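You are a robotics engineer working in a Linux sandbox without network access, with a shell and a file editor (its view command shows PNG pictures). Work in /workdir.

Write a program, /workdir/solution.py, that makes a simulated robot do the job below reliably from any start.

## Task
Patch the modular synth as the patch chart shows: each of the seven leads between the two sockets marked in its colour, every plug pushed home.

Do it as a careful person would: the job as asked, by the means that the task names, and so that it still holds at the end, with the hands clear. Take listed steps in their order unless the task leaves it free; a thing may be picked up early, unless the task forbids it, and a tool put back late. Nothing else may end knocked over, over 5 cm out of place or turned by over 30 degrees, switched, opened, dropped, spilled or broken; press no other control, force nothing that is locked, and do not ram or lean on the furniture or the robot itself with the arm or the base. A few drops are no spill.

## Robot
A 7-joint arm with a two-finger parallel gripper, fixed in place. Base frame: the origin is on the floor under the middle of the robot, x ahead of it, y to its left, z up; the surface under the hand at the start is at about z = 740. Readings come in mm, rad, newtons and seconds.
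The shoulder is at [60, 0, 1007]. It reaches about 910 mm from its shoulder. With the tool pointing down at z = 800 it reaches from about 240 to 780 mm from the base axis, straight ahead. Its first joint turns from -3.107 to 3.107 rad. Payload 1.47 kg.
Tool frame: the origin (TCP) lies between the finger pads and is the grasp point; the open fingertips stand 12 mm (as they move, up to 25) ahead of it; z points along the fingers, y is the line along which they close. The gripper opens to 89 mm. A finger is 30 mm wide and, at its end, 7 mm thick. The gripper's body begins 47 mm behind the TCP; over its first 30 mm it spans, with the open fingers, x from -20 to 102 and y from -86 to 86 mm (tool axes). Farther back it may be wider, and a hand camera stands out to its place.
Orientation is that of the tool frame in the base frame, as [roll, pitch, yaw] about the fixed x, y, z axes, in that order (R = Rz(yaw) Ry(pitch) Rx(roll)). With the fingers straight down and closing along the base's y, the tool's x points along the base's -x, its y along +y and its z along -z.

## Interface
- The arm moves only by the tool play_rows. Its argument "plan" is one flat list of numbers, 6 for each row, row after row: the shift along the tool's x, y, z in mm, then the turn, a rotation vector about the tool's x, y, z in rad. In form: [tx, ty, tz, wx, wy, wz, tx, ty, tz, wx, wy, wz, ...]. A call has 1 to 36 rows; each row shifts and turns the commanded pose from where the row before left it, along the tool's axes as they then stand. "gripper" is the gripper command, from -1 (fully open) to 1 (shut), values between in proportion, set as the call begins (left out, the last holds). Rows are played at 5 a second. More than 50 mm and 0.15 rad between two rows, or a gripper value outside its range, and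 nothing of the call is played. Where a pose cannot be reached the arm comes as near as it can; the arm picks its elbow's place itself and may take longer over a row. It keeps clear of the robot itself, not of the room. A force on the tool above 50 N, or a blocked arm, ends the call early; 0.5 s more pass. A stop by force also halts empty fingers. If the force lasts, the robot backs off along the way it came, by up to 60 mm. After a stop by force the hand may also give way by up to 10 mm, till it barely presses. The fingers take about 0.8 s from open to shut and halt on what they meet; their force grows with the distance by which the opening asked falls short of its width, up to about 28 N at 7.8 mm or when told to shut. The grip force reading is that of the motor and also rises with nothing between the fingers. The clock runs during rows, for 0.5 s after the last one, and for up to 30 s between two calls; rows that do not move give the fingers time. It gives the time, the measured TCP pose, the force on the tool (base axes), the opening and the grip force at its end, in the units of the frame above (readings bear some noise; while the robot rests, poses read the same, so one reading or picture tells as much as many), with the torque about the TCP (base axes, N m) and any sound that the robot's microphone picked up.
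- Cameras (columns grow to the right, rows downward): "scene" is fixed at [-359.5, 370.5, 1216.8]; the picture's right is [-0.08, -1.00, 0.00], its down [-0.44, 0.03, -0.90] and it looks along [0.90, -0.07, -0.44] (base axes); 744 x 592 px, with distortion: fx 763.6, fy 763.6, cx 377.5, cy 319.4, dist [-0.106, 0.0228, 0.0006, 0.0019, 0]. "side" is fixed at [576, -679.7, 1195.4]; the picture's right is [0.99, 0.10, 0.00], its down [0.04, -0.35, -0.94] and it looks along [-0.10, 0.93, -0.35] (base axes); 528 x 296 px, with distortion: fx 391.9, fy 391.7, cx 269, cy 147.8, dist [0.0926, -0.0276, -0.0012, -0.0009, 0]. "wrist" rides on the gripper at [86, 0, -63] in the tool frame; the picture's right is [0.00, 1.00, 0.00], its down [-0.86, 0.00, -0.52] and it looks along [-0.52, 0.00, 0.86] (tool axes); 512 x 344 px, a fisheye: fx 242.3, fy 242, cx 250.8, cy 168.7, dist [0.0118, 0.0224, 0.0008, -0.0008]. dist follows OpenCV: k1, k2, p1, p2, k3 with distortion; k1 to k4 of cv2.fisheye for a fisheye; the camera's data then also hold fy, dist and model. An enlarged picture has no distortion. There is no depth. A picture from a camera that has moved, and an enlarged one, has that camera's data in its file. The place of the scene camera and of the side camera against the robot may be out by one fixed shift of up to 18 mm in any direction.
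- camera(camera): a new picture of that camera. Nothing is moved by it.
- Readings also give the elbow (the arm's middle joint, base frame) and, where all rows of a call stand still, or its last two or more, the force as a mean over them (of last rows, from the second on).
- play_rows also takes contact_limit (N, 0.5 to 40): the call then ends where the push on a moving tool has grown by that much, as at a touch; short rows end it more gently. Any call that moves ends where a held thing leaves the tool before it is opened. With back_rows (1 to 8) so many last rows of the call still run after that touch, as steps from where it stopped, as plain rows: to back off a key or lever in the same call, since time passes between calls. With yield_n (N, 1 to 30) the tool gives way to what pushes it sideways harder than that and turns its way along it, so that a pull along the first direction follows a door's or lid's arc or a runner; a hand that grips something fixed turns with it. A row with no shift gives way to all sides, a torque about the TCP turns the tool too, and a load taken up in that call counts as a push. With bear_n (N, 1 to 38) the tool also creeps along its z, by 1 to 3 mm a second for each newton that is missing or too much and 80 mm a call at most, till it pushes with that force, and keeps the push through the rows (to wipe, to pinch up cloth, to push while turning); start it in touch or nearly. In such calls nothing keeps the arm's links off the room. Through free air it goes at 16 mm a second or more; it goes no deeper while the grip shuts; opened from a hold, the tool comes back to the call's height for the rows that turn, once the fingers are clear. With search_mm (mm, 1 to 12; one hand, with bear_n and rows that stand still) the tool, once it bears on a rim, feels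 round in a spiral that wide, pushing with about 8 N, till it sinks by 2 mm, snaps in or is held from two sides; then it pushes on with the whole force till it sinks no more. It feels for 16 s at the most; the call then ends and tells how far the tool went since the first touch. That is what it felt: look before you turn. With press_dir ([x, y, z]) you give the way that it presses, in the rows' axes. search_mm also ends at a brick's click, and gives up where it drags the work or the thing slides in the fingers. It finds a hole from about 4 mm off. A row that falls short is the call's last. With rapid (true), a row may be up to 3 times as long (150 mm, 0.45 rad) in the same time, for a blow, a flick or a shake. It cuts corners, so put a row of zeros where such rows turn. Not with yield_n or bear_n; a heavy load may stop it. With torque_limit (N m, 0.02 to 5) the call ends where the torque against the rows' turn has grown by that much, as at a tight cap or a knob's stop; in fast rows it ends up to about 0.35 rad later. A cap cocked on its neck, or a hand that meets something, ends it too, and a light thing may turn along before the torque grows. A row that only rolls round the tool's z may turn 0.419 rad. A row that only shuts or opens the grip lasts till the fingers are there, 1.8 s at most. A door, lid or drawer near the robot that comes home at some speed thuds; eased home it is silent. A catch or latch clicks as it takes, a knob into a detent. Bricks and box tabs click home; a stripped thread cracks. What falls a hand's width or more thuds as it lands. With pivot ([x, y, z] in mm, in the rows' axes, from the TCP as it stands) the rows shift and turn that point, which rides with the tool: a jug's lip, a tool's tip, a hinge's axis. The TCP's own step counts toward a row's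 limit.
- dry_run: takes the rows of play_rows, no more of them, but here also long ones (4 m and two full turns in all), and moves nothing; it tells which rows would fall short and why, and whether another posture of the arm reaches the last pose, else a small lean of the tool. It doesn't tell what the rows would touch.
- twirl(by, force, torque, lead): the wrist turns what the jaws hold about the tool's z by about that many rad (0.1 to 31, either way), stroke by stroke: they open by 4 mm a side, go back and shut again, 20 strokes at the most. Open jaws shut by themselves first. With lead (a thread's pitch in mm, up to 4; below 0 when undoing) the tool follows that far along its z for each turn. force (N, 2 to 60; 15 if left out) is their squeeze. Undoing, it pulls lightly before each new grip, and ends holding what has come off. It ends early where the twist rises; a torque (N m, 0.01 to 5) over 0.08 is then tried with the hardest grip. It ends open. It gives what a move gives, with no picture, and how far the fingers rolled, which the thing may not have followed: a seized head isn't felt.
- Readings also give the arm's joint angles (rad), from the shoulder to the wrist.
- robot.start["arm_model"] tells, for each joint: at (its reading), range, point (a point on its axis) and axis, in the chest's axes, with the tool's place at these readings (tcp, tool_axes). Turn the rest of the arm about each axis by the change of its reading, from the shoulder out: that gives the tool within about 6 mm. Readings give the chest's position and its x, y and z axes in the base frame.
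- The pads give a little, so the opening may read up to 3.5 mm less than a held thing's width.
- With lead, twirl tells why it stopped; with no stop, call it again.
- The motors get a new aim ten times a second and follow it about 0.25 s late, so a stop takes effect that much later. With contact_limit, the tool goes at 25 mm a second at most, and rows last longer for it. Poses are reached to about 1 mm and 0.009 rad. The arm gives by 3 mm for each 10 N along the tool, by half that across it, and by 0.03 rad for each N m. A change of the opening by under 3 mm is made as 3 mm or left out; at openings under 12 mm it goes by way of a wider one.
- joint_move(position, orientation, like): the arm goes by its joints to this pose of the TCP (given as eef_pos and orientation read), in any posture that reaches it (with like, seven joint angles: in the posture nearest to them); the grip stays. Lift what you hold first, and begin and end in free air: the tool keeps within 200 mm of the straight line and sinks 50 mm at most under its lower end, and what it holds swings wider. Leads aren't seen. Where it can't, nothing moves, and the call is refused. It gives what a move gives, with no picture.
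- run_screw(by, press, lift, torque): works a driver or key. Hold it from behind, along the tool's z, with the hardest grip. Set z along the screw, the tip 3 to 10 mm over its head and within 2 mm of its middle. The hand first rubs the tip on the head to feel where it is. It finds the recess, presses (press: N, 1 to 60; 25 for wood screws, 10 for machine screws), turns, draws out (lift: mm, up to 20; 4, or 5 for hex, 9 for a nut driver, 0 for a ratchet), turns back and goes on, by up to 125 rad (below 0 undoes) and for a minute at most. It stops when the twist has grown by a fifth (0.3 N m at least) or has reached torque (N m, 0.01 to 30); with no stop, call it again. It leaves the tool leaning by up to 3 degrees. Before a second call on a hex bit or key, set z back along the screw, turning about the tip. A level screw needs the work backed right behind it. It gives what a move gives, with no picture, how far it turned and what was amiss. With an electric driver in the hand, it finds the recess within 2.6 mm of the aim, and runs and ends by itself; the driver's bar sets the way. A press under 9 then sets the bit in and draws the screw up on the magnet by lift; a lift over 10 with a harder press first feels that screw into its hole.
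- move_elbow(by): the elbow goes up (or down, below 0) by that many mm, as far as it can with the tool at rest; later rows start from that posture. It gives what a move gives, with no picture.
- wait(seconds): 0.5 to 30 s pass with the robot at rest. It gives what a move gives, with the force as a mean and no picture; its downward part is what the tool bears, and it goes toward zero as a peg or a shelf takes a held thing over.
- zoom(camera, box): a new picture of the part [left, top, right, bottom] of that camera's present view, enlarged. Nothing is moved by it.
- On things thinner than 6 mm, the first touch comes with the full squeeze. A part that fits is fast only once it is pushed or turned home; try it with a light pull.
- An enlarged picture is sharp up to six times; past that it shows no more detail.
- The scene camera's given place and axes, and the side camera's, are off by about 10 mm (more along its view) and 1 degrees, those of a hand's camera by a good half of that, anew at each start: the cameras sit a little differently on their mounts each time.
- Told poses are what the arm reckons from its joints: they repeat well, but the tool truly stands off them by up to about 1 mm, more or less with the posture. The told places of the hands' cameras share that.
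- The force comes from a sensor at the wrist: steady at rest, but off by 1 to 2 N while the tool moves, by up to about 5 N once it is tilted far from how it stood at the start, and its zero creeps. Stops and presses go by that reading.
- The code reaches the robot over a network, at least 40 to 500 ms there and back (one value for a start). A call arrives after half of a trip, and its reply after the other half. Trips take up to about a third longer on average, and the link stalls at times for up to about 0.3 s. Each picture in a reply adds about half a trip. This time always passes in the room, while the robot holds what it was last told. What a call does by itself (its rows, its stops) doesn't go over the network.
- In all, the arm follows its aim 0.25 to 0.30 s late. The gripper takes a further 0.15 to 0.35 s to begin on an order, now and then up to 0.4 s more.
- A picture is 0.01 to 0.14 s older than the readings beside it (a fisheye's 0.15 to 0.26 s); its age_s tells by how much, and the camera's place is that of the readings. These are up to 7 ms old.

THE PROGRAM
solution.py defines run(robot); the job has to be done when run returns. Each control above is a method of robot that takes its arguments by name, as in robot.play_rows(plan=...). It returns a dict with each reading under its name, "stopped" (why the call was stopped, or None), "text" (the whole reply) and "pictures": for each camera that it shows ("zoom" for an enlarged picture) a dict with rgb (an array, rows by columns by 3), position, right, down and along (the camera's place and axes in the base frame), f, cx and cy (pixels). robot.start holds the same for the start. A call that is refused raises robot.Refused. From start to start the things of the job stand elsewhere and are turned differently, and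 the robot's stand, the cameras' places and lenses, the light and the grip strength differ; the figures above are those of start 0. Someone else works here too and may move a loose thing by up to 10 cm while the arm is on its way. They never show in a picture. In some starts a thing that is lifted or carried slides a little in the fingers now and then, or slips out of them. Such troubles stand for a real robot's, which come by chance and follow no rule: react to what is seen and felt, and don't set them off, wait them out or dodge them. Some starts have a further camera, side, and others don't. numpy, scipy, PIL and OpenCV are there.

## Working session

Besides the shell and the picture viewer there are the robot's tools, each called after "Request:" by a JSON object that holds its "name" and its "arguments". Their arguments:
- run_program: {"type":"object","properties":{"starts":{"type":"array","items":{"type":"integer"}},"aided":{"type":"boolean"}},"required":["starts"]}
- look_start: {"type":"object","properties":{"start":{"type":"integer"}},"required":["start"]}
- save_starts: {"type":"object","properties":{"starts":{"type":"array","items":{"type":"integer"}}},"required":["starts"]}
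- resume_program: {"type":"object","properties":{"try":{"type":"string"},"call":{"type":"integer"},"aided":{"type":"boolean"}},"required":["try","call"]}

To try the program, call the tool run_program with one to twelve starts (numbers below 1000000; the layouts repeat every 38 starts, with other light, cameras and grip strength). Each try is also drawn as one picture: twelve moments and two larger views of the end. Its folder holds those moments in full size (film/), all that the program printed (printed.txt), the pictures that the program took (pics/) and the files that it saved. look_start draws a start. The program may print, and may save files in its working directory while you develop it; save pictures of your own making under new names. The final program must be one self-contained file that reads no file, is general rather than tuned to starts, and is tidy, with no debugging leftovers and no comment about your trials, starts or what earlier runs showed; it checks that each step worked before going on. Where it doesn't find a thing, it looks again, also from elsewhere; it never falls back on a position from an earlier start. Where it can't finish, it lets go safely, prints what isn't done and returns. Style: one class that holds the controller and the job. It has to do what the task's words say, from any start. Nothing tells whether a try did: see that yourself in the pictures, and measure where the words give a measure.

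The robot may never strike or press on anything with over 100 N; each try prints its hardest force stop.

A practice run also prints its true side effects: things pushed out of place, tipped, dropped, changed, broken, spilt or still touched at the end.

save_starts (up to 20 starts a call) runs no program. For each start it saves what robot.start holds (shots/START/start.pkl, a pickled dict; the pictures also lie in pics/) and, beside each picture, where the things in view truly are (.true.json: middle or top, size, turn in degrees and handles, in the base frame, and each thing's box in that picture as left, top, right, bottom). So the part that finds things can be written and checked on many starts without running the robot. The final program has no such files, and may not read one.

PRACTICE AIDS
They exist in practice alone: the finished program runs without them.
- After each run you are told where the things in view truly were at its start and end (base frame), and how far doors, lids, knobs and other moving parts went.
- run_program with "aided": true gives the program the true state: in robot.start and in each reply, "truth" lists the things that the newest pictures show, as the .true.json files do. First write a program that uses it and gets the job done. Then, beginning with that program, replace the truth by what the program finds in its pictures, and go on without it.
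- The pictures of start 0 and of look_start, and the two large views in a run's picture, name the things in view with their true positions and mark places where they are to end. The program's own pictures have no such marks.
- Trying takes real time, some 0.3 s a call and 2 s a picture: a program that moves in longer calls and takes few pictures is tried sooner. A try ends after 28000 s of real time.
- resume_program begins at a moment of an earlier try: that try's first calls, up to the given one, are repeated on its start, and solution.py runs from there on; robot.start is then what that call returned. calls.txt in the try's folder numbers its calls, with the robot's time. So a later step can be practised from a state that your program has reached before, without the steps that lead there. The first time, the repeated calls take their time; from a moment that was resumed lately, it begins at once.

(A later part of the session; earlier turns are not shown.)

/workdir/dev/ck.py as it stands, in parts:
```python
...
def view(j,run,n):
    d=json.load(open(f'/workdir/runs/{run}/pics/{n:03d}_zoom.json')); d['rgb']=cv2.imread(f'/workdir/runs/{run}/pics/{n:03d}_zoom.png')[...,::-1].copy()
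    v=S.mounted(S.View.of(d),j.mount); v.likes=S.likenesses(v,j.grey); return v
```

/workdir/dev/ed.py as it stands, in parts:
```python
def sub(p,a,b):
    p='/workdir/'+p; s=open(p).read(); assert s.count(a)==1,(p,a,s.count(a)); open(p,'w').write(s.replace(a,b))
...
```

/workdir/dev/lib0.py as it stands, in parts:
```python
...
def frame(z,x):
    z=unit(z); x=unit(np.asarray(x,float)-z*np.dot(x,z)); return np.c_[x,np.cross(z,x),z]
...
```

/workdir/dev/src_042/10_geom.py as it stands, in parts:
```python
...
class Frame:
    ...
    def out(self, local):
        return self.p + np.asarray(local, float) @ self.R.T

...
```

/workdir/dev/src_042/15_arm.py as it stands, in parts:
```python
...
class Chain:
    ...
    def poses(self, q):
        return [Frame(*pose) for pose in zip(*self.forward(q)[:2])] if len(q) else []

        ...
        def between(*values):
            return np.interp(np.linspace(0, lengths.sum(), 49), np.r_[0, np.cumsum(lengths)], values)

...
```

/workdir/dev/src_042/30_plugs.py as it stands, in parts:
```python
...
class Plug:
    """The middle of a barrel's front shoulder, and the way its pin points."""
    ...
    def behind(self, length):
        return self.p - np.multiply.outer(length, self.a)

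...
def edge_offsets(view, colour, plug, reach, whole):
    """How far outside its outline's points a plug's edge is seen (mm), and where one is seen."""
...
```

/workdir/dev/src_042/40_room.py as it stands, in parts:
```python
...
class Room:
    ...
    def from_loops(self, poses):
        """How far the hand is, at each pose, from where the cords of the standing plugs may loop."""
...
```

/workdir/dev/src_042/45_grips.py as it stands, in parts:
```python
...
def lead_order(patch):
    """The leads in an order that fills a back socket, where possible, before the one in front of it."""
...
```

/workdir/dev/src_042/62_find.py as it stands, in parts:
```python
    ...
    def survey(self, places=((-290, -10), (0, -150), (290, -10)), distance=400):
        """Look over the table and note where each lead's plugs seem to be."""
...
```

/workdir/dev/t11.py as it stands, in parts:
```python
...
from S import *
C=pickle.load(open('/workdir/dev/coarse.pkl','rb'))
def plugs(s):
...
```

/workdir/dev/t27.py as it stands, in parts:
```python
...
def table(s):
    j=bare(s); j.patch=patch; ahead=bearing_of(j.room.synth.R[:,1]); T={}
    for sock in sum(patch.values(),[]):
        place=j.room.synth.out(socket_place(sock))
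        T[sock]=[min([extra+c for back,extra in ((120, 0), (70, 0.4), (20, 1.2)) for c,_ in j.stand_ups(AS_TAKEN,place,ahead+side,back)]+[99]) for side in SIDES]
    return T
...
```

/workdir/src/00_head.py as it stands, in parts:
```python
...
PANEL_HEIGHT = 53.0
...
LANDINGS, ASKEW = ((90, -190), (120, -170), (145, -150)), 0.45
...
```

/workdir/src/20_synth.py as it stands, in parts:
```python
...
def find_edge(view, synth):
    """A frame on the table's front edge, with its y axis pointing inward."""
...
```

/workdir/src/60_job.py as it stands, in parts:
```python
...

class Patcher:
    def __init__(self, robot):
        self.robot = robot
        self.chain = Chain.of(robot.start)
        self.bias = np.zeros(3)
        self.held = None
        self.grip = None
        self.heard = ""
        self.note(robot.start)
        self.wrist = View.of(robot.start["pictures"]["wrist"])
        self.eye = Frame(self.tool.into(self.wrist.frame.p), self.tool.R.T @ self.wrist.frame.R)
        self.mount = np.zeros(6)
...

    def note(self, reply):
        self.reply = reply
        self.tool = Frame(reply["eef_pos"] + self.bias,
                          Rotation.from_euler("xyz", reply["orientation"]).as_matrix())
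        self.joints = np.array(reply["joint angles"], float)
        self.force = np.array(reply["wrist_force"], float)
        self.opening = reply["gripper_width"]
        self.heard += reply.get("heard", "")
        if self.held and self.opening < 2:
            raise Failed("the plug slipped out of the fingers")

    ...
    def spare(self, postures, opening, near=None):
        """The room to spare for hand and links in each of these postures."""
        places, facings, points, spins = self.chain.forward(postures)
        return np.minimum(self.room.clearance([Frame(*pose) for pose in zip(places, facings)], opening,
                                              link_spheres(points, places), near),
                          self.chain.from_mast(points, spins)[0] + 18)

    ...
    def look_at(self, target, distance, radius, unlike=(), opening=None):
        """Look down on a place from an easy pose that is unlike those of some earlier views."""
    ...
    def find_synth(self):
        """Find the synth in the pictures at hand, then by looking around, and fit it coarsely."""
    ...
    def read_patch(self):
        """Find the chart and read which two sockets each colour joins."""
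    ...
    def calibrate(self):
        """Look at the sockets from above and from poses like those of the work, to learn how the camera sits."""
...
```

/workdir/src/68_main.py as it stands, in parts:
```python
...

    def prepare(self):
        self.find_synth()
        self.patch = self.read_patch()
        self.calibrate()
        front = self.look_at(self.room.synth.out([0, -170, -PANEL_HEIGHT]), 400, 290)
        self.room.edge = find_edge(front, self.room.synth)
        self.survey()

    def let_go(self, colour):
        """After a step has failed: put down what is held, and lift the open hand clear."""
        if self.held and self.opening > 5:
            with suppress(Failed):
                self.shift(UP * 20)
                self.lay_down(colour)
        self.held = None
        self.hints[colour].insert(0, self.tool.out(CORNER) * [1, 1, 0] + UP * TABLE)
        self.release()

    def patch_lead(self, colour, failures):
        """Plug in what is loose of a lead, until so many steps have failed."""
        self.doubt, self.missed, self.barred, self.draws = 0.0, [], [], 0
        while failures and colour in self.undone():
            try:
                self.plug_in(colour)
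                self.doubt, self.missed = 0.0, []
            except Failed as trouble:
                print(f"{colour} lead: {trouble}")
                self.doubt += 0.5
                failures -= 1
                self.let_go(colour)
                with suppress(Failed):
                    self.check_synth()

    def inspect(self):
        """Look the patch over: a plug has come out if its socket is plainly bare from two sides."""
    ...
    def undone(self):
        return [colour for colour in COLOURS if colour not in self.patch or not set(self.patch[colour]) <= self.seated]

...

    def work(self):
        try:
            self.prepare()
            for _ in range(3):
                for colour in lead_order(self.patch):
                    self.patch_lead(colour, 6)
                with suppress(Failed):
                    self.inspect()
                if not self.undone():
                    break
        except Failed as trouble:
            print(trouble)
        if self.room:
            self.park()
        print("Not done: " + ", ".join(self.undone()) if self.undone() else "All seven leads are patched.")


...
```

```bash
cd /workdir && cat src/66_plug.py && grep -n "whole" src/*.py && cat dev/ed.py
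```

```text
    # ------------------------------------------------------------ plugging in

    def stand_ups(self, held, place, camera, back):
        """Tracks that stand a level plug up, beginning so far before a socket's place; each with its cost."""
        level = carrying(held, place - back * heading(camera) + UP * 85, camera)
        raised, *onward = [presenting(held, place - min(back, ahead) * heading(camera) + UP * height, camera)
                           for ahead, height in ((60, 48), (0, 22), (0, 4 - DETENT))]
        (first, last), costs = self.chain.postures([level, raised])
        traced, follows = self.chain.trace(first[None], [glide(level, raised, 24)])
        for track, works in ((self.chain.sweep(first, last, 0, 0), np.isfinite(costs[1])), (traced[0], follows[0])):
            rest, arrives = self.chain.trace(track[-1:], [onward])
            aside = np.cross(self.chain.forward(track)[0] - level.p, unit(raised.p - level.p))
            if np.isfinite(costs[0]) and works and arrives[0] and np.linalg.norm(aside, axis=1).max() < 20:
                tight = np.maximum(0, 3 - self.spare(np.vstack([track[::2], rest[0]]), NARROW).min())
                yield 0.3 * self.chain.strain(track)[0].max() + self.chain.strain(rest[0])[0].max() + tight, track

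    def entry(self, held, socket, favoured):
        """The best way for a held plug into a socket, turned about so far to the side: cost, heading and track."""
        place, ahead = self.room.synth.out(socket_place(socket)), bearing_of(self.room.synth.R[:, 1])
        options = []
        for side in SIDES:
            room = self.room.clearance([presenting(held, place - UP * (DETENT - 4), ahead + side)], NARROW)[0]
            cost = (abs(side - favoured) + 3 * max(0, -side * favoured) + max(0, 6 - room) / 10
                    + sum(2 * np.exp(-(wrapped(ahead + side - camera) / 0.35) ** 2) for camera in self.barred)
                    + self.doubt * self.random.random())
            options += [(cost + extra, ahead + side, back) for back, extra in ((120, 0), (70, 0.4), (20, 1.2)) if room > -2]
        best = 12, None, None
        for cost, camera, back in sorted(options):
            if cost < best[0] - 0.4:
                for strain, track in self.stand_ups(held, place, camera, back):
                    if cost + strain < best[0]:
                        best = cost + strain, camera, track
        return best

    def plan_lead(self, colour):
        """Note, for either way that a lead may bend from its first plug, that plug's best socket and the cost.

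        The plug goes, if it can, where the cord then bends toward the lead's other socket.
        """
        standing, options = self.room.plugs, {1: [], -1: []}
        for first, second in permutations(self.patch[colour]):
            self.room.plugs = standing + (first,)
            then = self.entry(AS_TAKEN, second, 0.0)[0]
            self.room.plugs = standing
            for way in options:
                away = way * (second[1] - first[1]) < 0
                options[way].append((self.entry(AS_TAKEN, first, -way * ASKEW)[0] + then + away, first))
        self.firsts = {way: min(choices) for way, choices in options.items()}

    def stand_up(self, track):
        """Go to the beginning of a track and along it; returns whether there was a way."""
        level, raised = self.chain.poses(track[[0, -1]])
        with suppress(NoWay):
            self.travel(level, tethered=True, like=track[0])
            stops = self.stops_along(track, self.opening, None, (-5, -np.inf)) or [len(track) - 1]
            return self.go_along(track, stops, raised)
        return False

    def landing(self, socket, way):
        """Where to let a lead's second plug down: before the first one's socket, aside, and not too near the robot."""
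        spots = self.room.synth.out([[socket_place(socket)[0] + way * u, v, -PANEL_HEIGHT] for u, v in LANDINGS])
        spot = spots[np.minimum(np.hypot(spots[:, 0], spots[:, 1]), 270).argmax()]
        return spot + self.room.edge.R[:, 1] * max(0, 35 - self.room.edge.into(spot)[1])

    def bring(self, colour):
        """Take the held plug to above its socket; returns the socket and the hand's heading there."""
        synth, anchor = self.room.synth, self.anchor(colour)
        way = self.litter.bend(colour, self.held.out_of(self.tool))
        if anchor is None:
            socket, favoured = self.firsts[way][1], -way * ASKEW
        else:
            (socket,), favoured = set(self.patch[colour]) - set(self.room.plugs), 0.0
        place = synth.out(socket_place(socket))
        self.lift()
        self.check_held((2.0, 1.0, 0.12))
        _, camera, track = self.entry(self.held, socket, favoured)
        if track is None:
            raise NoWay("there is no room for the hand at the socket")
        if anchor is None:
            landing = self.landing(socket, way)
            self.lay_out(landing, place, self.chain.poses(track[:1])[0].R)
            self.hints[colour] = [(3 * landing + place) / 4]
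        else:
            self.shift(UP * max(0, TABLE + 130 - self.tool.p[2]) + 30 * unit(anchor - self.tool.p))
        for _ in range(3):
            self.barred.append(camera)
            if self.stand_up(track):
                self.nudge(presenting(self.held, place + UP * 22, camera), 3.0)
                self.barred = []
                return socket, camera
            _, camera, track = self.entry(self.held, socket, favoured)
            if track is None:
                break
        raise NoWay("there is no way to the socket")

    def find_socket(self, socket):
        """Where a socket is, as seen between the fingers or else by the bare sockets around it."""
        synth, bare = self.room.synth, set(SOCKETS) - set(self.room.plugs)
        place = synth.out(socket_place(socket))
        around = [other for other in bare if abs(other[1] - socket[1]) <= 3]
        for radius, reach, sockets in ((30, 4, [socket]), (120, 7, around)):
            view = self.picture(place, radius)
            found = find_sockets(view, synth, reach, sockets, 3.5)
            if found:
                seen = view.at_height(list(found.values()), place[2])
                return place + np.median(seen - synth.out([socket_place(other) for other in found]), 0)
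        raise Failed("no socket is seen")

    def depth_in(self, place):
        return place[2] - self.tool.out(self.held.tip)[2]

    def hover(self, tip, camera, tolerance):
        """Stand the held plug upright with its tip at a place close by."""
        pose = presenting(self.held, tip, camera)
        if not 0.9 < np.arccos(self.held.a[2]) < 1.5 or self.room.clearance([pose], self.opening)[0] < -3:
            raise Failed("the plug has turned in the fingers")
        self.nudge(pose, tolerance)

    def set_in(self, colour, socket, camera):
        """Set the held plug into a socket down to the detent, pecking where the hole is likeliest."""
        self.check_held((1.5, 0.7, 0.08))
        self.hover(self.room.synth.out(socket_place(socket)) + UP * 11, camera, 2.0)
        place = self.find_socket(socket)
        self.check_held((1.0, 0.7, 0.08))
        along, across = np.meshgrid(np.arange(-5, 5.1, 0.25), np.arange(-3, 3.1, 0.25))
        holes = place + along[..., None] * heading(camera) + across[..., None] * heading(camera + np.pi / 2)
        belief = (1 + (along / 1.3) ** 2 + (across / 1.0) ** 2) ** -2
        for _ in range(10):
            best = np.unravel_index(cv2.GaussianBlur(belief, (0, 0), 2.5).argmax(), belief.shape)
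            self.hover(holes[best] + UP * 2.5, camera, 0.4)
            self.feel(-UP, 8)
            for _ in range(2):
                self.feel(-UP, DETENT + 3 - self.depth_in(place), 8)
                self.check_held((0.7, 0.7, 0.05))
                if not RIM_DEPTH + 1 < self.depth_in(place) < DETENT - 2:
                    break
            if self.depth_in(place) > RIM_DEPTH + 1.7:
                return place
            sight = unit(self.held.tip - self.eye.p)
            slide = np.clip(self.depth_in(place) - RIM_DEPTH, -4, 4) / (self.tool.R @ sight)[2]
            self.held = Plug(self.held.p + slide * sight, self.held.a)
            missed = np.linalg.norm((holes - self.tool.out(self.held.tip))[..., :2], axis=-1)
            belief *= 1 - 0.9 * np.exp(-missed ** 4)
            self.shift(UP * 5)
        raise Failed(f"the {colour} plug did not find its socket")

    def press(self, force, yielding, rocking=None):
        """Bear down on a plug, rocking it to and fro along a heading if one is given."""
        rows = np.zeros((6, 6))
        if rocking is not None:
            rows = np.outer([1, 1, -1, -1, -1, -1, 1, 1], np.r_[1.3 * heading(rocking) @ self.tool.R, 0, 0, 0])
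        self.play(rows, bear_n=force, yield_n=yielding, press_dir=(-UP @ self.tool.R).tolist())

    def ease_off(self, rest):
        """Rise until the hand bears on the plug no more than it did at rest."""
        for _ in range(4):
            load = self.force[2] - rest[2]
            if load < 4:
                break
            self.shift(UP * (1 + 0.2 * load), still=2)

    def take_by_neck(self, place, camera, wide):
        """Close the fingers just behind the barrel of a plug that stands in a socket, at about its detent."""
        for height in PIN_LENGTH - DETENT + np.array([0, 0, 4]):
            self.play([np.zeros(6)] * 3, opening=wide)
            self.nudge(pushing(place + UP * height, camera), 0.8)
            self.play([np.zeros(6)] * 2, opening=0)
            if self.opening < 9:
                break
            self.feel(-UP, 6, 8)

    def push_home(self, socket, place, camera):
        """Take a standing plug behind its barrel and push until it is down; returns whether it is."""
        self.held, self.heard = None, ""
        others = replace(self.room, plugs=set(self.room.plugs) - {socket})
        wide = next((gap for gap in (GAP + 4, GAP) if others.clearance([self.tool], gap)[0] > 3), NARROW)
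        self.take_by_neck(place, camera, wide)
        rest, down = self.force, False
        yielding = 2.5 + np.linalg.norm(rest[:2])
        for force, rocking in ((14, None), (22, None), (30, None), (38, None), (38, camera)):
            if self.opening < 2.5:
                self.forget(socket)
                self.shift(UP * 25)
                raise Failed("the plug did not stay in its socket")
            self.press(force, yielding, rocking)
            down = self.tool.out(LEDGE)[2] < place[2] + BARREL_LENGTH + 2 and 5 < self.opening < 8.5
            if down or "snap" in self.heard:
                self.press(max(force, 22), yielding)
                break
        self.ease_off(rest)
        self.play([np.zeros(6)] * 3, opening=wide)
        return down or "snap" in self.heard

    def is_home(self, place, camera):
        """Whether the fingers find a plug's neck at a height where its barrel would be if it stood proud."""
        self.nudge(pushing(place - 1.5 * UP, camera), 0.8)
        wide = self.opening
        self.play([np.zeros(6)] * 2, opening=0)
        neck = 5 < self.opening < 8.7
        self.play([np.zeros(6)] * 3, opening=wide)
        return neck

    def forget(self, socket):
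        """Note that a socket is bare again."""
        self.room.plugs = tuple(other for other in self.room.plugs if other != socket)
        self.seated.discard(socket)

    def withdraw(self):
        """Draw the open fingers back from the synth and tip them down, so that no cord stays on the hand."""
        back = -unit(self.tool.R[:, 2] * [1, 1, 0])
        self.shift(UP * 12 + 40 * back)
        for length, lean in ((65, 0.7), (45, 0.5)):
            with suppress(NoWay):
                return self.travel(Frame(self.tool.p + length * back + UP * 30, leaning(bearing_of(-back), lean)),
                                   tethered=True)

    def return_to(self, socket):
        """Put the open fingers around a plug that stands in a socket; returns its place and the hand's heading."""
        place = self.room.synth.out(socket_place(socket))
        cameras = bearing_of(self.room.synth.R[:, 1]) + SIDES
        poses = [pushing(place + UP * (PIN_LENGTH - DETENT), camera) for camera in cameras]
        costs = self.awkwardness(poses, NARROW) + np.abs(SIDES) + self.doubt * self.random.random(len(SIDES))
        if not np.isfinite(costs).any():
            raise NoWay("there is no room for the hand at the socket")
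        pose, camera = poses[costs.argmin()], cameras[costs.argmin()]
        self.travel(pose.shifted(UP * 12 - 45 * heading(camera)), NARROW)
        self.follow(glide(self.tool, pose), contact_limit=6)
        return place, camera

    def plug_in(self, colour):
        """Put the next plug of a lead into its socket, unless one stands there already, and push it home."""
        standing = set(self.patch[colour]) & set(self.room.plugs) - self.seated
        if standing:
            socket = standing.pop()
            place, camera = self.return_to(socket)
        else:
            if self.is_free(colour):
                self.plan_lead(colour)
            self.take(colour)
            socket, camera = self.bring(colour)
            place = self.set_in(colour, socket, camera)
            self.room.plugs += (socket,)
        if any(self.push_home(socket, place, camera) or self.is_home(place, camera) for _ in range(2)):
            self.seated.add(socket)
        self.withdraw()
        if socket not in self.seated:
            raise Failed(f"the {colour} plug did not go home")
src/30_plugs.py:123:def outline(plug, eye, whole=True):
src/30_plugs.py:128:    along = np.r_[np.linspace(2, 22, 9), 24.5, 25.0, 29, 32, 34.5] if whole else np.linspace(1.5, 4.5, 3)
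src/30_plugs.py:146:def edge_offsets(view, colour, plug, reach, whole):
src/30_plugs.py:148:    points, outside = outline(plug, view.frame.p, whole)
src/30_plugs.py:164:def fit_plug(views, colour, plug, prior=None, reaches=(3.0, 1.5, 0.9), whole=True):
src/30_plugs.py:184:            at = view.project(outline(plug, view.frame.p, whole)[0])
src/30_plugs.py:192:            offsets, seen = edge_offsets(view, colour, plug, reach, whole)
src/30_plugs.py:193:            at, outside = (view.project(points) for points in outline(plug, view.frame.p, whole))
src/64_take.py:96:        """Lift the whole lead by the held plug, and take it around the synth to its front."""
src/68_main.py:2:    # ------------------------------------------------------------ the whole job
def sub(p,a,b):
    p='/workdir/'+p; s=open(p).read(); assert s.count(a)==1,(p,a,s.count(a)); open(p,'w').write(s.replace(a,b))
def between(p,a,b,new):
    p='/workdir/'+p; s=open(p).read(); i=s.index(a); k=s.index(b,i+1) if b else len(s); open(p,'w').write(s[:i]+new+s[k:])
```

```bash
cd /workdir && cp -r src dev/src_045 && python3 dev/mk.py && awk 'length>120{print FILENAME": "FNR": "$0}' src/*.py && cat src/40_room.py src/45_grips.py
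```

```text
2124 lines
src/00_head.py: 51: # Where a lead's second plug may be landed (from the first one's socket, and v), and how far the hand is turned toward it.
src/00_head.py: 69: # The mast on the robot's stand, from the shoulder; how near to its axis the upper arm may come; how far the elbow folds.
src/15_arm.py: 50:         """How awkward postures are, near a joint's end or the mast or with the elbow swung out; slope and bend of it."""
src/15_arm.py: 127:             q = np.clip(q + dq / np.maximum(1, np.abs(dq).max(1, keepdims=True) / 0.3), *(self.limits + [0.08, -0.08]).T)
src/30_plugs.py: 236:         return Plug(plug.behind(17) + x[0] * spreads[0] * plug.a + x[1] * spreads[1] * near + x[3] * 0.3 * side + 17 * a, a)
src/60_job.py: 106:             return np.column_stack([self.spare(postures, opening, near), self.room.from_loops(self.chain.poses(postures))])
src/60_job.py: 176:             for height, radius in product((0, 50, 100), (0, 1)) if tethered else product((0, 70, 150, 260), (0, 1, 470)):
src/64_take.py: 19:                 grips = [(cost - 1 + 2 * np.cos(grip.angle) ** 2, grip) for cost, grip in grips if not grip.for_plugging]
src/66_plug.py: 27:             options += [(cost + extra, ahead + side, back) for back, extra in ((120, 0), (70, 0.4), (20, 1.2)) if room > -2]


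# ---------------------------------------------------------------- keeping clear of the room

def box_points(low, high, step):
    """Points all over the faces of a box."""
    ticks = [np.linspace(a, b, int(np.ceil((b - a) / step)) + 1) for a, b in zip(low, high)]
    points = np.stack(np.meshgrid(*ticks), -1).reshape(-1, 3)
    return points[((points == low) | (points == high)).any(1)]


def box_distance(points, low, high):
    out = np.maximum(np.subtract(low, points), np.subtract(points, high))
    return np.linalg.norm(np.maximum(out, 0), axis=-1) + np.minimum(out.max(-1), 0)


def from_case(synth, points):
    """How far points are from the synth's case, seen from above."""
    return box_distance(synth.into(points)[..., :2], (-CASE_U, CASE_V[0]), (CASE_U, CASE_V[1]))


def hand_outline(opening):
    """Points on the hand, in the tool frame, and the room that each should have."""
    half = opening / 2
    fingers = np.vstack([box_points((-15, half, -10), (15, half + 8, CORNER[2]), 10),
                         box_points((-11, half, -25), (11, half + 16, 12), 16)])
    body = np.vstack([box_points(low, high, 22) for low, high in (
        ((-14, -max(54, half + 42), -75), (14, max(54, half + 42), -30)),
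        ((-22, -53, -70), (22, 53, -42)), ((-32, -53, -110), (32, 53, -70)),
        ((-39, -50, -180), (39, 50, -110)), ((-58, -22, -122), (-30, 22, -72)),
        ((40, -8, -122), (72, 8, -90)))])
    camera = CAMERA + box_points((-14, -14, -27), (14, 14, 0), 14) @ turn([0, CAMERA_TILT, 0]).T
    return (np.vstack([fingers, fingers * [1, -1, 1], body, camera]),
            np.repeat([0.0, 3.0, 7.0], [2 * len(fingers), len(body), len(camera)]))


def link_spheres(joint_points, tool_places):
    """Centres of spheres of LINK_RADIUS that cover forearm and wrist."""
    elbow, wrist, flange = joint_points[:, 3], joint_points[:, 5], joint_points[:, 6]
    back = unit(flange - tool_places)
    return np.stack([elbow + (wrist - elbow) * share for share in (0.3, 0.55, 0.8, 1.0)]
                    + [flange + back * 50, flange + back * 95], 1)


@dataclass
class Room:
    """What stands in the way: table, synth, chart, standing plugs and the unknown to the sides."""
    synth: Frame
    chart: Frame
    column: np.ndarray
    plugs: tuple = ()
    edge: Frame = None

    def distance(self, points, near=None):
        """How far points are from all but the table; around `near` nothing unknown stands."""
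        local = self.synth.into(points)
        gap = np.minimum(box_distance(local, (-CASE_U, CASE_V[0], -99), (CASE_U, CASE_V[1], 0)),
                         box_distance(local, (-170, KNOB_V - 12, 0), (170, KNOB_V + 12, 20)))
        gap = np.minimum(gap, box_distance(self.chart.into(points), *CHART_BOX) - 6)
        gap = np.minimum(gap, np.maximum(np.linalg.norm(points[..., :2] - self.column[:2], axis=-1) - 55,
                                         points[..., 2] - self.column[2] - 55))
        for socket in self.plugs:
            off = local - socket_place(socket)
            radial = np.linalg.norm(off[..., :2], axis=-1) - BARREL_RADIUS
            gap = np.minimum(gap, np.maximum(radial, off[..., 2] - PLUG_BACK - 4))
        aside = np.maximum(WORK_U - np.abs(local[..., 0]), points[..., 2] - TABLE - UNKNOWN_HEIGHT)
        if near is not None:
            aside = np.maximum(aside, 115 - np.linalg.norm((points - near)[..., :2], axis=-1))
        return np.minimum(np.minimum(gap, aside), WORK_V - local[..., 1])

    def clearance(self, poses, opening, spheres=None, near=None):
        """The room to spare at each pose, for the hand and, if given, for the links' spheres."""
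        outline, room = hand_outline(opening)
        points = np.array([pose.out(outline) for pose in poses])
        gap = (np.minimum(self.distance(points, near), points[..., 2] - TABLE + 4) - room).min(1)
        if spheres is not None:
            links = np.minimum(self.distance(spheres, near), spheres[..., 2] - TABLE)
            gap = np.minimum(gap, links.min(1) - LINK_RADIUS)
        return gap

    def from_loops(self, poses):
        """How far the hand is, at each pose, from where the cords of the standing plugs may loop."""
        outline = hand_outline(GAP)[0][::3]
        local = self.synth.into([pose.out(outline) for pose in poses])
        gap = np.full(len(poses), 200.0)
        for socket in self.plugs:
            radial = np.linalg.norm((local - socket_place(socket))[..., :2], axis=-1)
            gap = np.minimum(gap, np.maximum(radial - LOOP_RADIUS, local[..., 2] - LOOP_HEIGHT).min(1))
        return gap

    def on_table(self, points):
        """How far places are within the free part of the table."""
        level = points * [1, 1, 0] + UP * (TABLE + 45)
        return np.minimum(self.distance(level), self.edge.into(level)[..., 1])

    def hides(self, eye, point):
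        line = point + np.linspace(0.06, 1, 40)[:, None] * (eye - point)
        return self.distance(line, point).min() < 0


def glide(start, goal, count=None):
    """Poses straight from start to goal, so many or a row apart."""
    twist = turn_between(start.R, goal.R)
    count = count or int(max(np.linalg.norm(goal.p - start.p) / 45, np.linalg.norm(twist) / 0.135)) + 1
    return [Frame(start.p + (goal.p - start.p) * share, turn(twist * share) @ start.R)
            for share in np.arange(1, count + 1) / count]


def rows_along(start, poses):
    rows = []
    for pose in poses:
        rows.append(np.r_[start.into(pose.p), turn_between(start.R, pose.R) @ start.R])
        start = pose
    return rows


class Litter:
    """A map of where each lead was last seen to lie on the table."""
    CELL, LOW, HIGH = 4.0, np.array([-200.0, -800.0]), np.array([900.0, 800.0])

    def __init__(self):
        columns, rows = ((self.HIGH - self.LOW) / self.CELL).astype(int)
        self.maps = {colour: np.zeros((rows, columns), bool) for colour in COLOURS}

    def note(self, view, grey, synth):
        grid = plane_grid(upright(0, 0, TABLE + 3, 0), *(np.arange(low, high, self.CELL)
                                                         for low, high in zip(self.LOW, self.HIGH)))
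        rgb, valid = view.sample(grid)
        valid &= rgb.sum(-1) > 0.25 * grey.sum()
        for height in np.linspace(0, PANEL_HEIGHT, 5):
            valid &= from_case(synth, grid + (view.frame.p - grid) * height / (view.frame.p[2] - TABLE)) > 1
        for colour, like in view.likes.items():
            self.maps[colour][valid] = view.sample(grid, cv2.dilate(like, np.ones((3, 3))))[0][valid] > 0.6

    def places(self, colour):
        """Where a lead lies; wide patches of its colour are something else."""
        wide = ndimage.binary_dilation(ndimage.binary_opening(self.maps[colour], np.ones((7, 7))), iterations=4)
        cells = self.LOW + self.CELL * np.argwhere(self.maps[colour] & ~wide)[:, ::-1]
        return np.column_stack([cells, np.full(len(cells), TABLE)])

    def bend(self, colour, plug):
        """1 if, looking the way its pin points, most of a plug's lead lies to its left, else -1."""
        offsets = self.places(colour) - plug.middle
        near = offsets[np.linalg.norm(offsets, axis=1) < 180]
        return 1 if (near @ np.cross(UP, plug.a)).sum() > 0 else -1

    def at(self, points, but):
        """Whether any lead but one lies at these points."""
        others = np.any([seen for colour, seen in self.maps.items() if colour != but], 0)
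        cells = np.round((points[..., :2] - self.LOW) / self.CELL).astype(int)
        return others[np.clip(cells[..., 1], 0, len(others) - 1), np.clip(cells[..., 0], 0, others.shape[1] - 1)]


# ---------------------------------------------------------------- grips

def lowest_corner(pose):
    """The height of the lowest corner of the fingertips, opened for a plug."""
    return pose.out([[x, y * (GAP / 2 + 7), CORNER[2]] for x in (-15, 15) for y in (-1, 1)])[:, 2].min()


@dataclass(frozen=True)
class Grip:
    """How the hand holds a barrel: at an angle to it, the camera on the pin's side (1) or the cord's."""
    angle: float
    side: int
    along: float
    roll: float = 0.0

    @property
    def for_plugging(self):
        return replace(self, roll=0.0) in PLUGGING

    @property
    def steep(self):
        """The like grip with the hand more nearly upright, to lay the plug down with."""
        return replace(self, angle=np.clip(self.angle, *np.radians([60, 120])), roll=0.0)

    def down(self, plug):
        return turn(plug.a * self.roll) @ unit(plug.a * plug.a[2] - UP)

    def on(self, plug):
        """The hand's pose: the fingertips' lowest corner so far along the plug, past its axis or on the table."""
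        eased = Plug(plug.p, unit(plug.a * [1, 1, 0.5])) if plug.on_table else plug
        down, c, s = self.down(eased), np.cos(self.angle), np.sin(self.angle)
        R = axes(eased.a * c + down * s, self.side * (eased.a * s - down * c))
        corner = CORNER * [self.side * (1 if c >= 0 else -1), 1, 1]
        pose = Frame(plug.behind(self.along) + GRIP_DEPTH * down - R @ corner, R)
        if plug.on_table:
            return pose.shifted(UP * (TABLE + BARREL_RADIUS - GRIP_DEPTH - lowest_corner(pose)))
        return pose

    def before(self, plug):
        """The pose from which the hand takes a last look and closes in."""
        pose = self.on(plug)
        return pose.shifted(-45 * pose.R[:, 2] - 10 * self.down(plug))


def centred(angle):
    """How far along a plug the fingertips' lowest corner is when the pads are centred on its barrel."""
    slope = np.tan(angle)
    return BARREL_LENGTH / 2 + np.clip(GRIP_DEPTH * (slope - 1 / slope) / 2, -15, 15)


PLUGGING = [Grip(np.radians(angle), -1, 28.0) for angle in (75, 79, 68)]


AS_TAKEN = Plug(np.array([-13.5, 0.0, 28.5]), np.array([-np.sin(PLUGGING[0].angle), 0.0, np.cos(PLUGGING[0].angle)]))


def presenting(held, tip, camera):
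    """The hand's pose, at this heading, in which a held plug stands upright with its tip at a place."""
    R = leaning(camera, min(np.arccos(held.a[2]), FLATTEST))
    R = turn(heading(camera) * (np.cross(R @ held.a, -UP) @ heading(camera))) @ R
    return Frame(tip - R @ held.tip, R)


def carrying(held, middle, camera):
    """The hand's pose, at this heading, in which a held plug lies level about a place."""
    R = leaning(camera, np.arccos(held.a[2]) - np.pi / 2)
    return Frame(middle - R @ held.middle, R)


def pushing(shoulder, camera):
    """The hand's pose with the fingers' lower edges just behind the barrel of a standing plug."""
    R = leaning(camera, PLUGGING[0].angle)
    return Frame(shoulder + UP * (BARREL_LENGTH + 4) - R @ LEDGE, R)


def grips_on(plug):
    """Grips for plugging, and others by which a plug can only be moved about, each with what speaks against it."""
    rolls = np.radians([0, -8, 8] if plug.on_table else [0, -15, 15, -35, 35, -60, 60, -90, 90])
    grips = list(zip((0.0, 0.3, 0.5), PLUGGING)) + [
        (3 + 0.8 * np.cos(angle) ** 2 + 0.04 * shift, Grip(angle, side, centred(angle) + shift))
        for angle, shift, side in product(np.radians([45, 60, 75, 89, 105, 120, 135]), (0, 7), (1, -1))]
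    return [(cost + abs(roll) * (5 if plug.on_table else 0.4), replace(grip, roll=roll))
            for (cost, grip), roll in product(grips, rolls)]


def underfoot(views, pose):
    """How much of any lead lies where the fingers of this pose come down."""
    x, y = np.meshgrid(np.linspace(-15, 15, 11), [-19, -15, -11.5, -8.5, 8.5, 11.5, 15, 19])
    ends = pose.out(np.stack([x, y, np.full_like(x, CORNER[2])], -1)).reshape(-1, 3)
    lowest = ends[:, 2].min()
    backs = ends[ends[:, 2] < lowest + 1] - np.array([3, 6, 9, 12])[:, None, None] * pose.R[:, 2]
    points = np.vstack([ends, *backs])
    points = points[points[:, 2] < lowest + 6] * [1, 1, 0] + UP * (lowest + 3)
    seen = [np.max([view.sample(points[None], like)[0] for like in view.likes.values()], 0) for view in views]
    return np.sqrt(6 * np.min(seen, 0).mean())


def lead_order(patch):
    """The leads in an order that fills a back socket, where possible, before the one in front of it."""
    order, left = [], dict(patch)
    while left:
        waiting = {socket for pair in left.values() for socket in pair}
        order.append(min(left, key=lambda name: (
            sum((1, column) in waiting - set(left[name]) for row, column in left[name] if row == 0),
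            -sum(row for row, _ in left[name]), max(column for _, column in left[name]))))
        del left[order[-1]]
    return order
```

```bash
cd /workdir && sed -n 48,52p src/15_arm.py && sed -n 118,128p src/15_arm.py && sed -n 228,245p src/30_plugs.py && cat > /tmp/e.py <<'EOF'
import sys
sys.path.insert(0,'/workdir/dev')
from ed import *
P='src/30_plugs.py'
sub(P,'''def outline(plug, eye, whole=True):
    """Points on a plug's outline as seen from the eye, or only on its front; and points 1 mm outside."""''',
'''def outline(plug, eye):
    """Points on a plug's outline as seen from the eye, and points 1 mm outside."""''')
sub(P,'34.5] if whole else np.linspace(1.5, 4.5, 3)','34.5]')
sub(P,'def edge_offsets(view, colour, plug, reach, whole):','def edge_offsets(view, colour, plug, reach):')
sub(P,'points, outside = outline(plug, view.frame.p, whole)','points, outside = outline(plug, view.frame.p)')
sub(P,'reaches=(3.0, 1.5, 0.9), whole=True):','reaches=(3.0, 1.5, 0.9)):')
sub(P,'outline(plug, view.frame.p, whole)[0]','outline(plug, view.frame.p)[0]')
sub(P,'edge_offsets(view, colour, plug, reach, whole)','edge_offsets(view, colour, plug, reach)')
sub(P,'for points in outline(plug, view.frame.p, whole))','for points in outline(plug, view.frame.p))')
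sub(P,'''        return Plug(plug.behind(17) + x[0] * spreads[0] * plug.a + x[1] * spreads[1] * near + x[3] * 0.3 * side + 17 * a, a)''',
'''        shift = x[0] * spreads[0] * plug.a + x[1] * spreads[1] * near + x[3] * 0.3 * side
        return Plug(plug.behind(17) + shift + 17 * a, a)''')
H='src/00_head.py'
sub(H,"# Where a lead's second plug may be landed (from the first one's socket, and v), and how far the hand is turned toward it.\nLANDINGS, ASKEW = ((90, -190), (120, -170), (145, -150)), 0.45\nDESCENT",
"# Where a lead's second plug may be landed (u from the first one's socket, v), and the hand's turn toward it.\nLANDINGS, ASKEW = ((90, -190), (120, -170), (145, -150)), 0.45\n\n# How a hanging lead is let down: share of the way from landing to socket, height, and seconds of rest.\nDESCENT")
sub(H,"# The mast on the robot's stand, from the shoulder; how near to its axis the upper arm may come; how far the elbow folds.",
"# The mast on the robot's stand, from the shoulder; the upper arm's least distance from it; how far the elbow folds.")
J='src/60_job.py'
sub(J,'''            return np.column_stack([self.spare(postures, opening, near), self.room.from_loops(self.chain.poses(postures))])''',
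'''            return np.column_stack([self.spare(postures, opening, near),
                                    self.room.from_loops(self.chain.poses(postures))])''')
sub(J,'''            for height, radius in product((0, 50, 100), (0, 1)) if tethered else product((0, 70, 150, 260), (0, 1, 470)):''',
'''            heights, radii = ((0, 50, 100), (0, 1)) if tethered else ((0, 70, 150, 260), (0, 1, 470))
            for height, radius in product(heights, radii):''')
sub(J,'''class Patcher:
    def __init__''','''class Patcher:
    """Moves the arm, keeps what is known of the scene, and does the job."""

    def __init__''')
sub(J,'''    def note(self, reply):
''','''    def note(self, reply):
        """Take over the readings of a reply; fails if a held plug is gone."""
''')
sub('src/64_take.py','''                grips = [(cost - 1 + 2 * np.cos(grip.angle) ** 2, grip) for cost, grip in grips if not grip.for_plugging]''',
'''                grips = [(cost - 1 + 2 * np.cos(grip.angle) ** 2, grip)
                         for cost, grip in grips if not grip.for_plugging]''')
sub('src/66_plug.py','''            options += [(cost + extra, ahead + side, back) for back, extra in ((120, 0), (70, 0.4), (20, 1.2)) if room > -2]''',
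'''            if room > -2:
                options += [(cost + extra, ahead + side, back) for back, extra in ((120, 0), (70, 0.4), (20, 1.2))]''')
sub('src/40_room.py','''    def note(self, view, grey, synth):
''','''    def note(self, view, grey, synth):
        """Bring the map up to date wherever a view shows the table."""
''')
M='src/68_main.py'
between(M,'    def prepare(self):','    def let_go','''    def prepare(self):
        """Learn where the synth, the table's edge and the leads are, and what the chart asks for."""
        self.find_synth()
        patch = self.read_patch()
        self.calibrate()
        front = self.look_at(self.room.synth.out([0, -170, -PANEL_HEIGHT]), 400, 290)
        self.room.edge = find_edge(front, self.room.synth)
        self.patch = patch
        self.survey()

''')
sub(M,'''            except Failed as trouble:
                print(f"{colour} lead: {trouble}")''','''            except (Failed, ValueError, self.robot.Refused) as trouble:
                print(f"{colour} lead: {trouble}")''')
between(M,'    def work(self):','        if self.room:','''    def work(self):
        """Patch the leads and look them over, in rounds, until nothing is left to do."""
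        for failures in (6, 5, 3):
            try:
                if not self.patch:
                    self.prepare()
                for colour in lead_order(self.patch):
                    self.patch_lead(colour, failures)
                self.inspect()
            except (Failed, ValueError, self.robot.Refused) as trouble:
                print(trouble)
            if not self.undone():
                break
''')
EOF
python3 /tmp/e.py
```

```text
    def strain(self, q, joints=None):
        """How awkward postures are, near a joint's end or the mast or with the elbow swung out; slope and bend of it."""
        margin = np.array([0.6, 0.4, 0.4, 0.4, 0.6, 0.4, 0.6])
        near = q - np.clip(q, self.limits[:, 0] + margin, self.limits[:, 1] - margin)
        p = np.column_stack([between(*values) for values in corners.T])
        if radius:
            p[:, :2] = unit(p[:, :2]) * between(*np.hypot(corners[:, 0], corners[:, 1]))[:, None]
        q = first + np.outer(between(0, 0, 1, 1), last - first)
        for _ in range(10):
            at, _, points, spins = self.forward(q)
            J = np.cross(spins, at[:, None] - points)
            free = J * np.clip((self.leeway(q) - 0.08) / 0.2, 0.05, 1)[..., None]
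            dq = (free @ np.linalg.solve(J.transpose(0, 2, 1) @ free + 3000 * np.eye(3), (p - at)[..., None]))[..., 0]
            q = np.clip(q + dq / np.maximum(1, np.abs(dq).max(1, keepdims=True) / 0.3), *(self.limits + [0.08, -0.08]).T)
        return np.vstack([first, q[1:-1], last])
    best = (plain / (1 + (pitch / 0.3) ** 2 + (shifts[rear] / 7) ** 2)).argmax()
    picks = front.flat[best], rear.flat[best], back.flat[best]
    seen = [view.project(places[k][pick - 1 + profiles[k][max(pick - 1, 0):pick + 2].argmax()])
            for k, pick in enumerate(picks)]
    scale = np.linalg.norm(plug.p - view.frame.p) / view.focal[0]

    def plug_of(x):
        a = unit(plug.a + x[2] * spreads[2] * near + x[4] * 0.02 * side)
        return Plug(plug.behind(17) + x[0] * spreads[0] * plug.a + x[1] * spreads[1] * near + x[3] * 0.3 * side + 17 * a, a)

    x = optimize.least_squares(lambda x: np.r_[
        ((view.project(plug_of(x).behind(stations)) - seen) * scale / [0.3, 0.08]).ravel(), x], np.zeros(5)).x
    return plug_of(x), plain.flat[best]


def resting(known):
    """The prior of a plug that rests on the table, pitched about as known but hardly with its pin up."""
    return lambda plug: [(plug.bottom - TABLE) / 0.4, (plug.a[2] - min(known.a[2], 0)) / 0.1, max(plug.a[2], 0) / 0.02]
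```

```bash
cd /workdir && cat src/10_geom.py src/15_arm.py
```

```text
# ---------------------------------------------------------------- geometry

def unit(v):
    v = np.asarray(v, float)
    return v / np.maximum(np.linalg.norm(v, axis=-1, keepdims=True), 1e-12)


def turn(vector):
    """Rotation matrix of a rotation vector."""
    return cv2.Rodrigues(np.asarray(vector, float))[0]


def turn_between(a, b):
    """Rotation vector, in base axes, that takes orientation a to b."""
    return Rotation.from_matrix(b @ a.T).as_rotvec()


def axes(z, x):
    """Orientation with this z axis and its x axis nearest to x."""
    z = unit(z)
    x = unit(x - z * np.dot(x, z))
    return np.column_stack([x, np.cross(z, x), z])


def heading(angle):
    return np.array([np.cos(angle), np.sin(angle), 0.0])


def bearing_of(direction):
    return np.arctan2(direction[1], direction[0])


def wrapped(angle):
    return (angle + np.pi) % (2 * np.pi) - np.pi


def softened(errors):
    """Errors, in spreads, with the large ones made to count less."""
    return errors / (1 + (errors / 2) ** 2) ** 0.35


def stance(R):
    """An orientation of the hand as its swing from pointing down (x, y) and its camera's heading."""
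    side = np.cross(-UP, R[:, 2])
    swing = unit(side) * np.arctan2(np.linalg.norm(side), -R[2, 2])
    return np.array([swing[0], swing[1], bearing_of(turn(-swing) @ R[:, 0])])


def from_stance(values):
    return turn([values[0], values[1], 0.0]) @ axes(-UP, heading(values[2]))


def leaning(camera, lean):
    """Orientation with the camera at this heading and the fingers leaning that far toward it."""
    ahead = heading(camera)
    return axes(ahead * np.sin(lean) - UP * np.cos(lean), ahead)


@dataclass
class Frame:
    """A place and orientation in the base frame."""
    p: np.ndarray
    R: np.ndarray

    def out(self, local):
        return self.p + np.asarray(local, float) @ self.R.T

    def into(self, points):
        return (np.asarray(points, float) - self.p) @ self.R

    def shifted(self, by):
        return Frame(self.p + by, self.R)


def alike(a, b):
    """1 for equal poses, falling toward 0 as they differ."""
    return np.exp(-(np.linalg.norm(a.p - b.p) / 40) ** 2 - (np.linalg.norm(turn_between(a.R, b.R)) / 1.5) ** 2)


def stacked(frames):
    return np.array([frame.p for frame in frames]), np.array([frame.R for frame in frames])


def upright(x, y, z, yaw):
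    return Frame(np.array([x, y, z], float), axes(UP, heading(yaw)))


def socket_place(socket):
    row, column = socket
    return np.array([(column - 4.5) * PITCH, ROW_V[row], 0.0])


@dataclass
class View:
    """A picture with its camera (axes: right, down, along) and its likeness to each lead's colour."""
    rgb: np.ndarray
    frame: Frame
    focal: np.ndarray
    centre: np.ndarray
    dist: np.ndarray = None
    fisheye: bool = False
    likes: dict = None

    @classmethod
    def of(cls, picture):
        R = axes(picture["along"], np.asarray(picture["right"], float))
        return cls(np.asarray(picture["rgb"]), Frame(np.array(picture["position"], float), R),
                   np.array([picture["f"], picture.get("fy", picture["f"])]),
                   np.array([picture["cx"], picture["cy"]]), picture.get("dist"),
                   picture.get("model") == "fisheye")

    def project(self, points):
        """Pixels of points; those behind the camera land far outside the picture."""
        q = self.frame.into(points)
        ahead = q[..., 2:] > 1.0
        xy = q[..., :2] / np.where(ahead, q[..., 2:], 1.0)
        if self.dist is not None:
            k = self.dist
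            r = np.maximum(np.linalg.norm(xy, axis=-1, keepdims=True), 1e-9)
            if self.fisheye:
                t = np.arctan(r)
                xy = xy * t * (1 + k[0] * t ** 2 + k[1] * t ** 4 + k[2] * t ** 6 + k[3] * t ** 8) / r
            else:
                xy = xy * (1 + k[0] * r ** 2 + k[1] * r ** 4)
                ahead = ahead & (r < 1.2)
        return np.where(ahead, xy * self.focal + self.centre, -1e4)

    def rays(self, pixels):
        """Directions of the pixels of an enlarged picture."""
        xy = (np.asarray(pixels, float) - self.centre) / self.focal
        return unit(np.concatenate([xy, np.ones_like(xy[..., :1])], -1)) @ self.frame.R.T

    def at_height(self, pixels, height):
        """The points at this height that these pixels show."""
        rays = self.rays(pixels)
        return self.frame.p + rays * (height - self.frame.p[2]) / rays[..., 2:]

    def holds(self, pixels, margin=0):
        height, width = self.rgb.shape[:2]
        return ((pixels >= margin) & (pixels <= np.array([width, height]) - 1 - margin)).all(-1)

    def sample(self, points, image=None):
        """The picture's (or this image's) values at a 2-D array of points, and which are in view."""
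        pixels = self.project(points).astype(np.float32)
        image = self.rgb.astype(np.float32) if image is None else image
        values = cv2.remap(image, pixels[..., 0], pixels[..., 1], cv2.INTER_LINEAR,
                           borderMode=cv2.BORDER_REPLICATE)
        return values, self.holds(pixels)


def plane_grid(frame, us, vs):
    u, v = np.meshgrid(us, vs)
    return frame.out(np.stack([u, v, np.zeros_like(u)], -1))


# ---------------------------------------------------------------- the arm's kinematics

@dataclass
class Chain:
    """The joints of the arm; its methods take a stack of postures."""
    at: np.ndarray
    limits: np.ndarray
    points: np.ndarray
    spins: np.ndarray
    tool: Frame

    @classmethod
    def of(cls, start):
        model, chest = start["arm_model"], np.array(start["chest position"])
        x, _, z = np.array(model["tool_axes"])
        limits = np.array(model["range"], float)
        limits[3, 1] = min(limits[3, 1], FOLDED)
        return cls(np.array(model["at"]), limits, np.array(model["point"]) + chest,
                   unit(model["axis"]), Frame(np.array(model["tcp"]) + chest, axes(z, x)))

    def forward(self, q):
        """Place and orientation of the tool, and a point and the axis of each joint."""
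        R, shift = np.tile(np.eye(3), (len(q), 1, 1)), np.zeros((len(q), 3))
        points, spins = [], []
        for point, spin, angle in zip(self.points, self.spins, (q - self.at).T):
            points.append(R @ point + shift)
            spins.append(R @ spin)
            R = R @ Rotation.from_rotvec(angle[:, None] * spin).as_matrix()
            shift = points[-1] - R @ point
        return R @ self.tool.p + shift, R @ self.tool.R, np.stack(points, 1), np.stack(spins, 1)

    def poses(self, q):
        return [Frame(*pose) for pose in zip(*self.forward(q)[:2])] if len(q) else []

    def leeway(self, q):
        """How far each joint is from the nearer of its ends."""
        return np.minimum(q - self.limits[:, 0], self.limits[:, 1] - q)

    def from_mast(self, points, spins):
        """The upper arm's room to spare from the mast, and its slope with the joints."""
        shoulder, arm = points[:, 1], (points[:, 2] + points[:, 3]) / 2 - points[:, 1]
        share = np.clip(arm @ MAST / (1 + (arm[:, :2] ** 2).sum(1)), 0, 1)[:, None]
        off = (share * arm - MAST) * [1, 1, 0]
        slope = np.cross(spins, (shoulder + share * arm)[:, None] - points) @ unit(off)[..., None]
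        return np.linalg.norm(off, axis=1) - MAST_ROOM, slope[..., 0] * (np.arange(7) < 3)

    def strain(self, q, joints=None):
        """How awkward postures are, near a joint's end or the mast or with the elbow swung out; slope and bend of it."""
        margin = np.array([0.6, 0.4, 0.4, 0.4, 0.6, 0.4, 0.6])
        near = q - np.clip(q, self.limits[:, 0] + margin, self.limits[:, 1] - margin)
        over = q - np.clip(q, self.limits[:, 0] + 0.12, self.limits[:, 1] - 0.12)
        weight = np.array([0, 0.1, 0.15, 0, 0.1, 0, 0])
        room, slope = self.from_mast(*(joints or self.forward(q)[2:]))
        close = np.minimum(room / 20 - 1.5, 0)[:, None]
        slope = slope / 20 * (close < 0)
        bend = 4 * (near != 0) + 200 * (over != 0) + weight
        return ((4 * near ** 2 + 200 * over ** 2 + weight * q ** 2).sum(1) + close[:, 0] ** 2,
                4 * near + 200 * over + weight * q + close * slope,
                bend[:, None] * np.eye(7) + slope[:, None] * slope[..., None])

    def solve(self, p, R, q, steps=40):
        """Easy postures near q that put the tool at these poses, and whether they do."""
        for step in range(steps + 1):
            at, facing, points, spins = self.forward(q)
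            error = np.hstack([(p - at) / 300,
                               Rotation.from_matrix(R @ facing.transpose(0, 2, 1)).as_rotvec()])
            if step == steps:
                return q, (np.linalg.norm(error, axis=1) < 0.004) & (self.leeway(q).min(1) > 0.06)
            J = np.concatenate([np.cross(spins, at[:, None] - points) / 300, spins], 2)
            _, slope, bend = self.strain(q, (points, spins))
            damping = bend + (0.6 if step < steps - 2 else 6.0) * np.eye(7)
            dq = np.linalg.solve(2e4 * J @ J.transpose(0, 2, 1) + damping,
                                 2e4 * J @ error[..., None] - slope[..., None])[..., 0]
            q = q + dq / np.maximum(1, np.abs(dq).max(1, keepdims=True) / 0.4)

    def postures(self, poses, like=None, pull=0.0):
        """The easiest posture for each pose, drawn toward a given one, and its cost (infinite if out of reach)."""
        p, R = stacked(poses)
        bearing = np.arctan2(p[:, 1], p[:, 0] - self.points[0, 0])
        roll = wrapped(bearing - np.array([stance(r)[2] for r in R]))
        seeds = [] if like is None else [np.tile(like, (len(p), 1))]
        for last in (roll, roll - 2 * np.pi * np.sign(roll)):
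            seeds.append(np.tile([0.0, 0.3, 0.0, 2.0, 0.0, 1.0, 0.0], (len(p), 1)))
            seeds[-1][:, 0], seeds[-1][:, 6] = bearing, np.clip(last, -2.8, 2.8)
            level = R[:, 2, 0] > 0.85
            seeds[-1][level, 1:] = [0.9, 0.0, 2.3, 0.0, -1.2, 0.0]
        q, reached = self.solve(np.vstack([p] * len(seeds)), np.vstack([R] * len(seeds)), np.vstack(seeds))
        cost = self.strain(q)[0] + (0 if like is None else pull * np.linalg.norm(q - like, axis=1))
        cost = np.where(reached, cost, np.inf).reshape(len(seeds), -1)
        return q.reshape(len(seeds), -1, 7)[cost.argmin(0), np.arange(len(p))], cost.min(0)

    def trace(self, q, paths):
        """Tracks of postures, beginning with q, that follow paths of as many poses each; and whether they do."""
        tracks, follows = [q], True
        for poses in zip(*paths):
            q, reached = self.solve(*stacked(poses), q, 8)
            follows = follows & reached & (np.abs(q - tracks[-1]).max(1) < 0.7)
            tracks.append(q)
        return np.stack(tracks, 1), follows

    def sweep(self, first, last, height, radius):
        """Postures from one to another, with the tool this high over its lower end.

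        It goes straight, or, given a radius, round the base and at least so far from it.
        """
        ends = self.forward(np.array([first, last]))[0]
        radii = np.hypot(ends[:, 0], ends[:, 1])
        tops = np.column_stack([ends[:, :2] * np.maximum(1, radius / radii)[:, None],
                                np.maximum(ends[:, 2], ends[:, 2].min() + height)])
        corners = np.vstack([ends[0], tops, ends[1]])
        lengths = np.linalg.norm(np.diff(corners, axis=0), axis=1) + [1, 1 + 150 * np.abs(last - first).max(), 1]

        def between(*values):
            return np.interp(np.linspace(0, lengths.sum(), 49), np.r_[0, np.cumsum(lengths)], values)

        p = np.column_stack([between(*values) for values in corners.T])
        if radius:
            p[:, :2] = unit(p[:, :2]) * between(*np.hypot(corners[:, 0], corners[:, 1]))[:, None]
        q = first + np.outer(between(0, 0, 1, 1), last - first)
        for _ in range(10):
            at, _, points, spins = self.forward(q)
            J = np.cross(spins, at[:, None] - points)
            free = J * np.clip((self.leeway(q) - 0.08) / 0.2, 0.05, 1)[..., None]
            dq = (free @ np.linalg.solve(J.transpose(0, 2, 1) @ free + 3000 * np.eye(3), (p - at)[..., None]))[..., 0]
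            q = np.clip(q + dq / np.maximum(1, np.abs(dq).max(1, keepdims=True) / 0.3), *(self.limits + [0.08, -0.08]).T)
        return np.vstack([first, q[1:-1], last])
```

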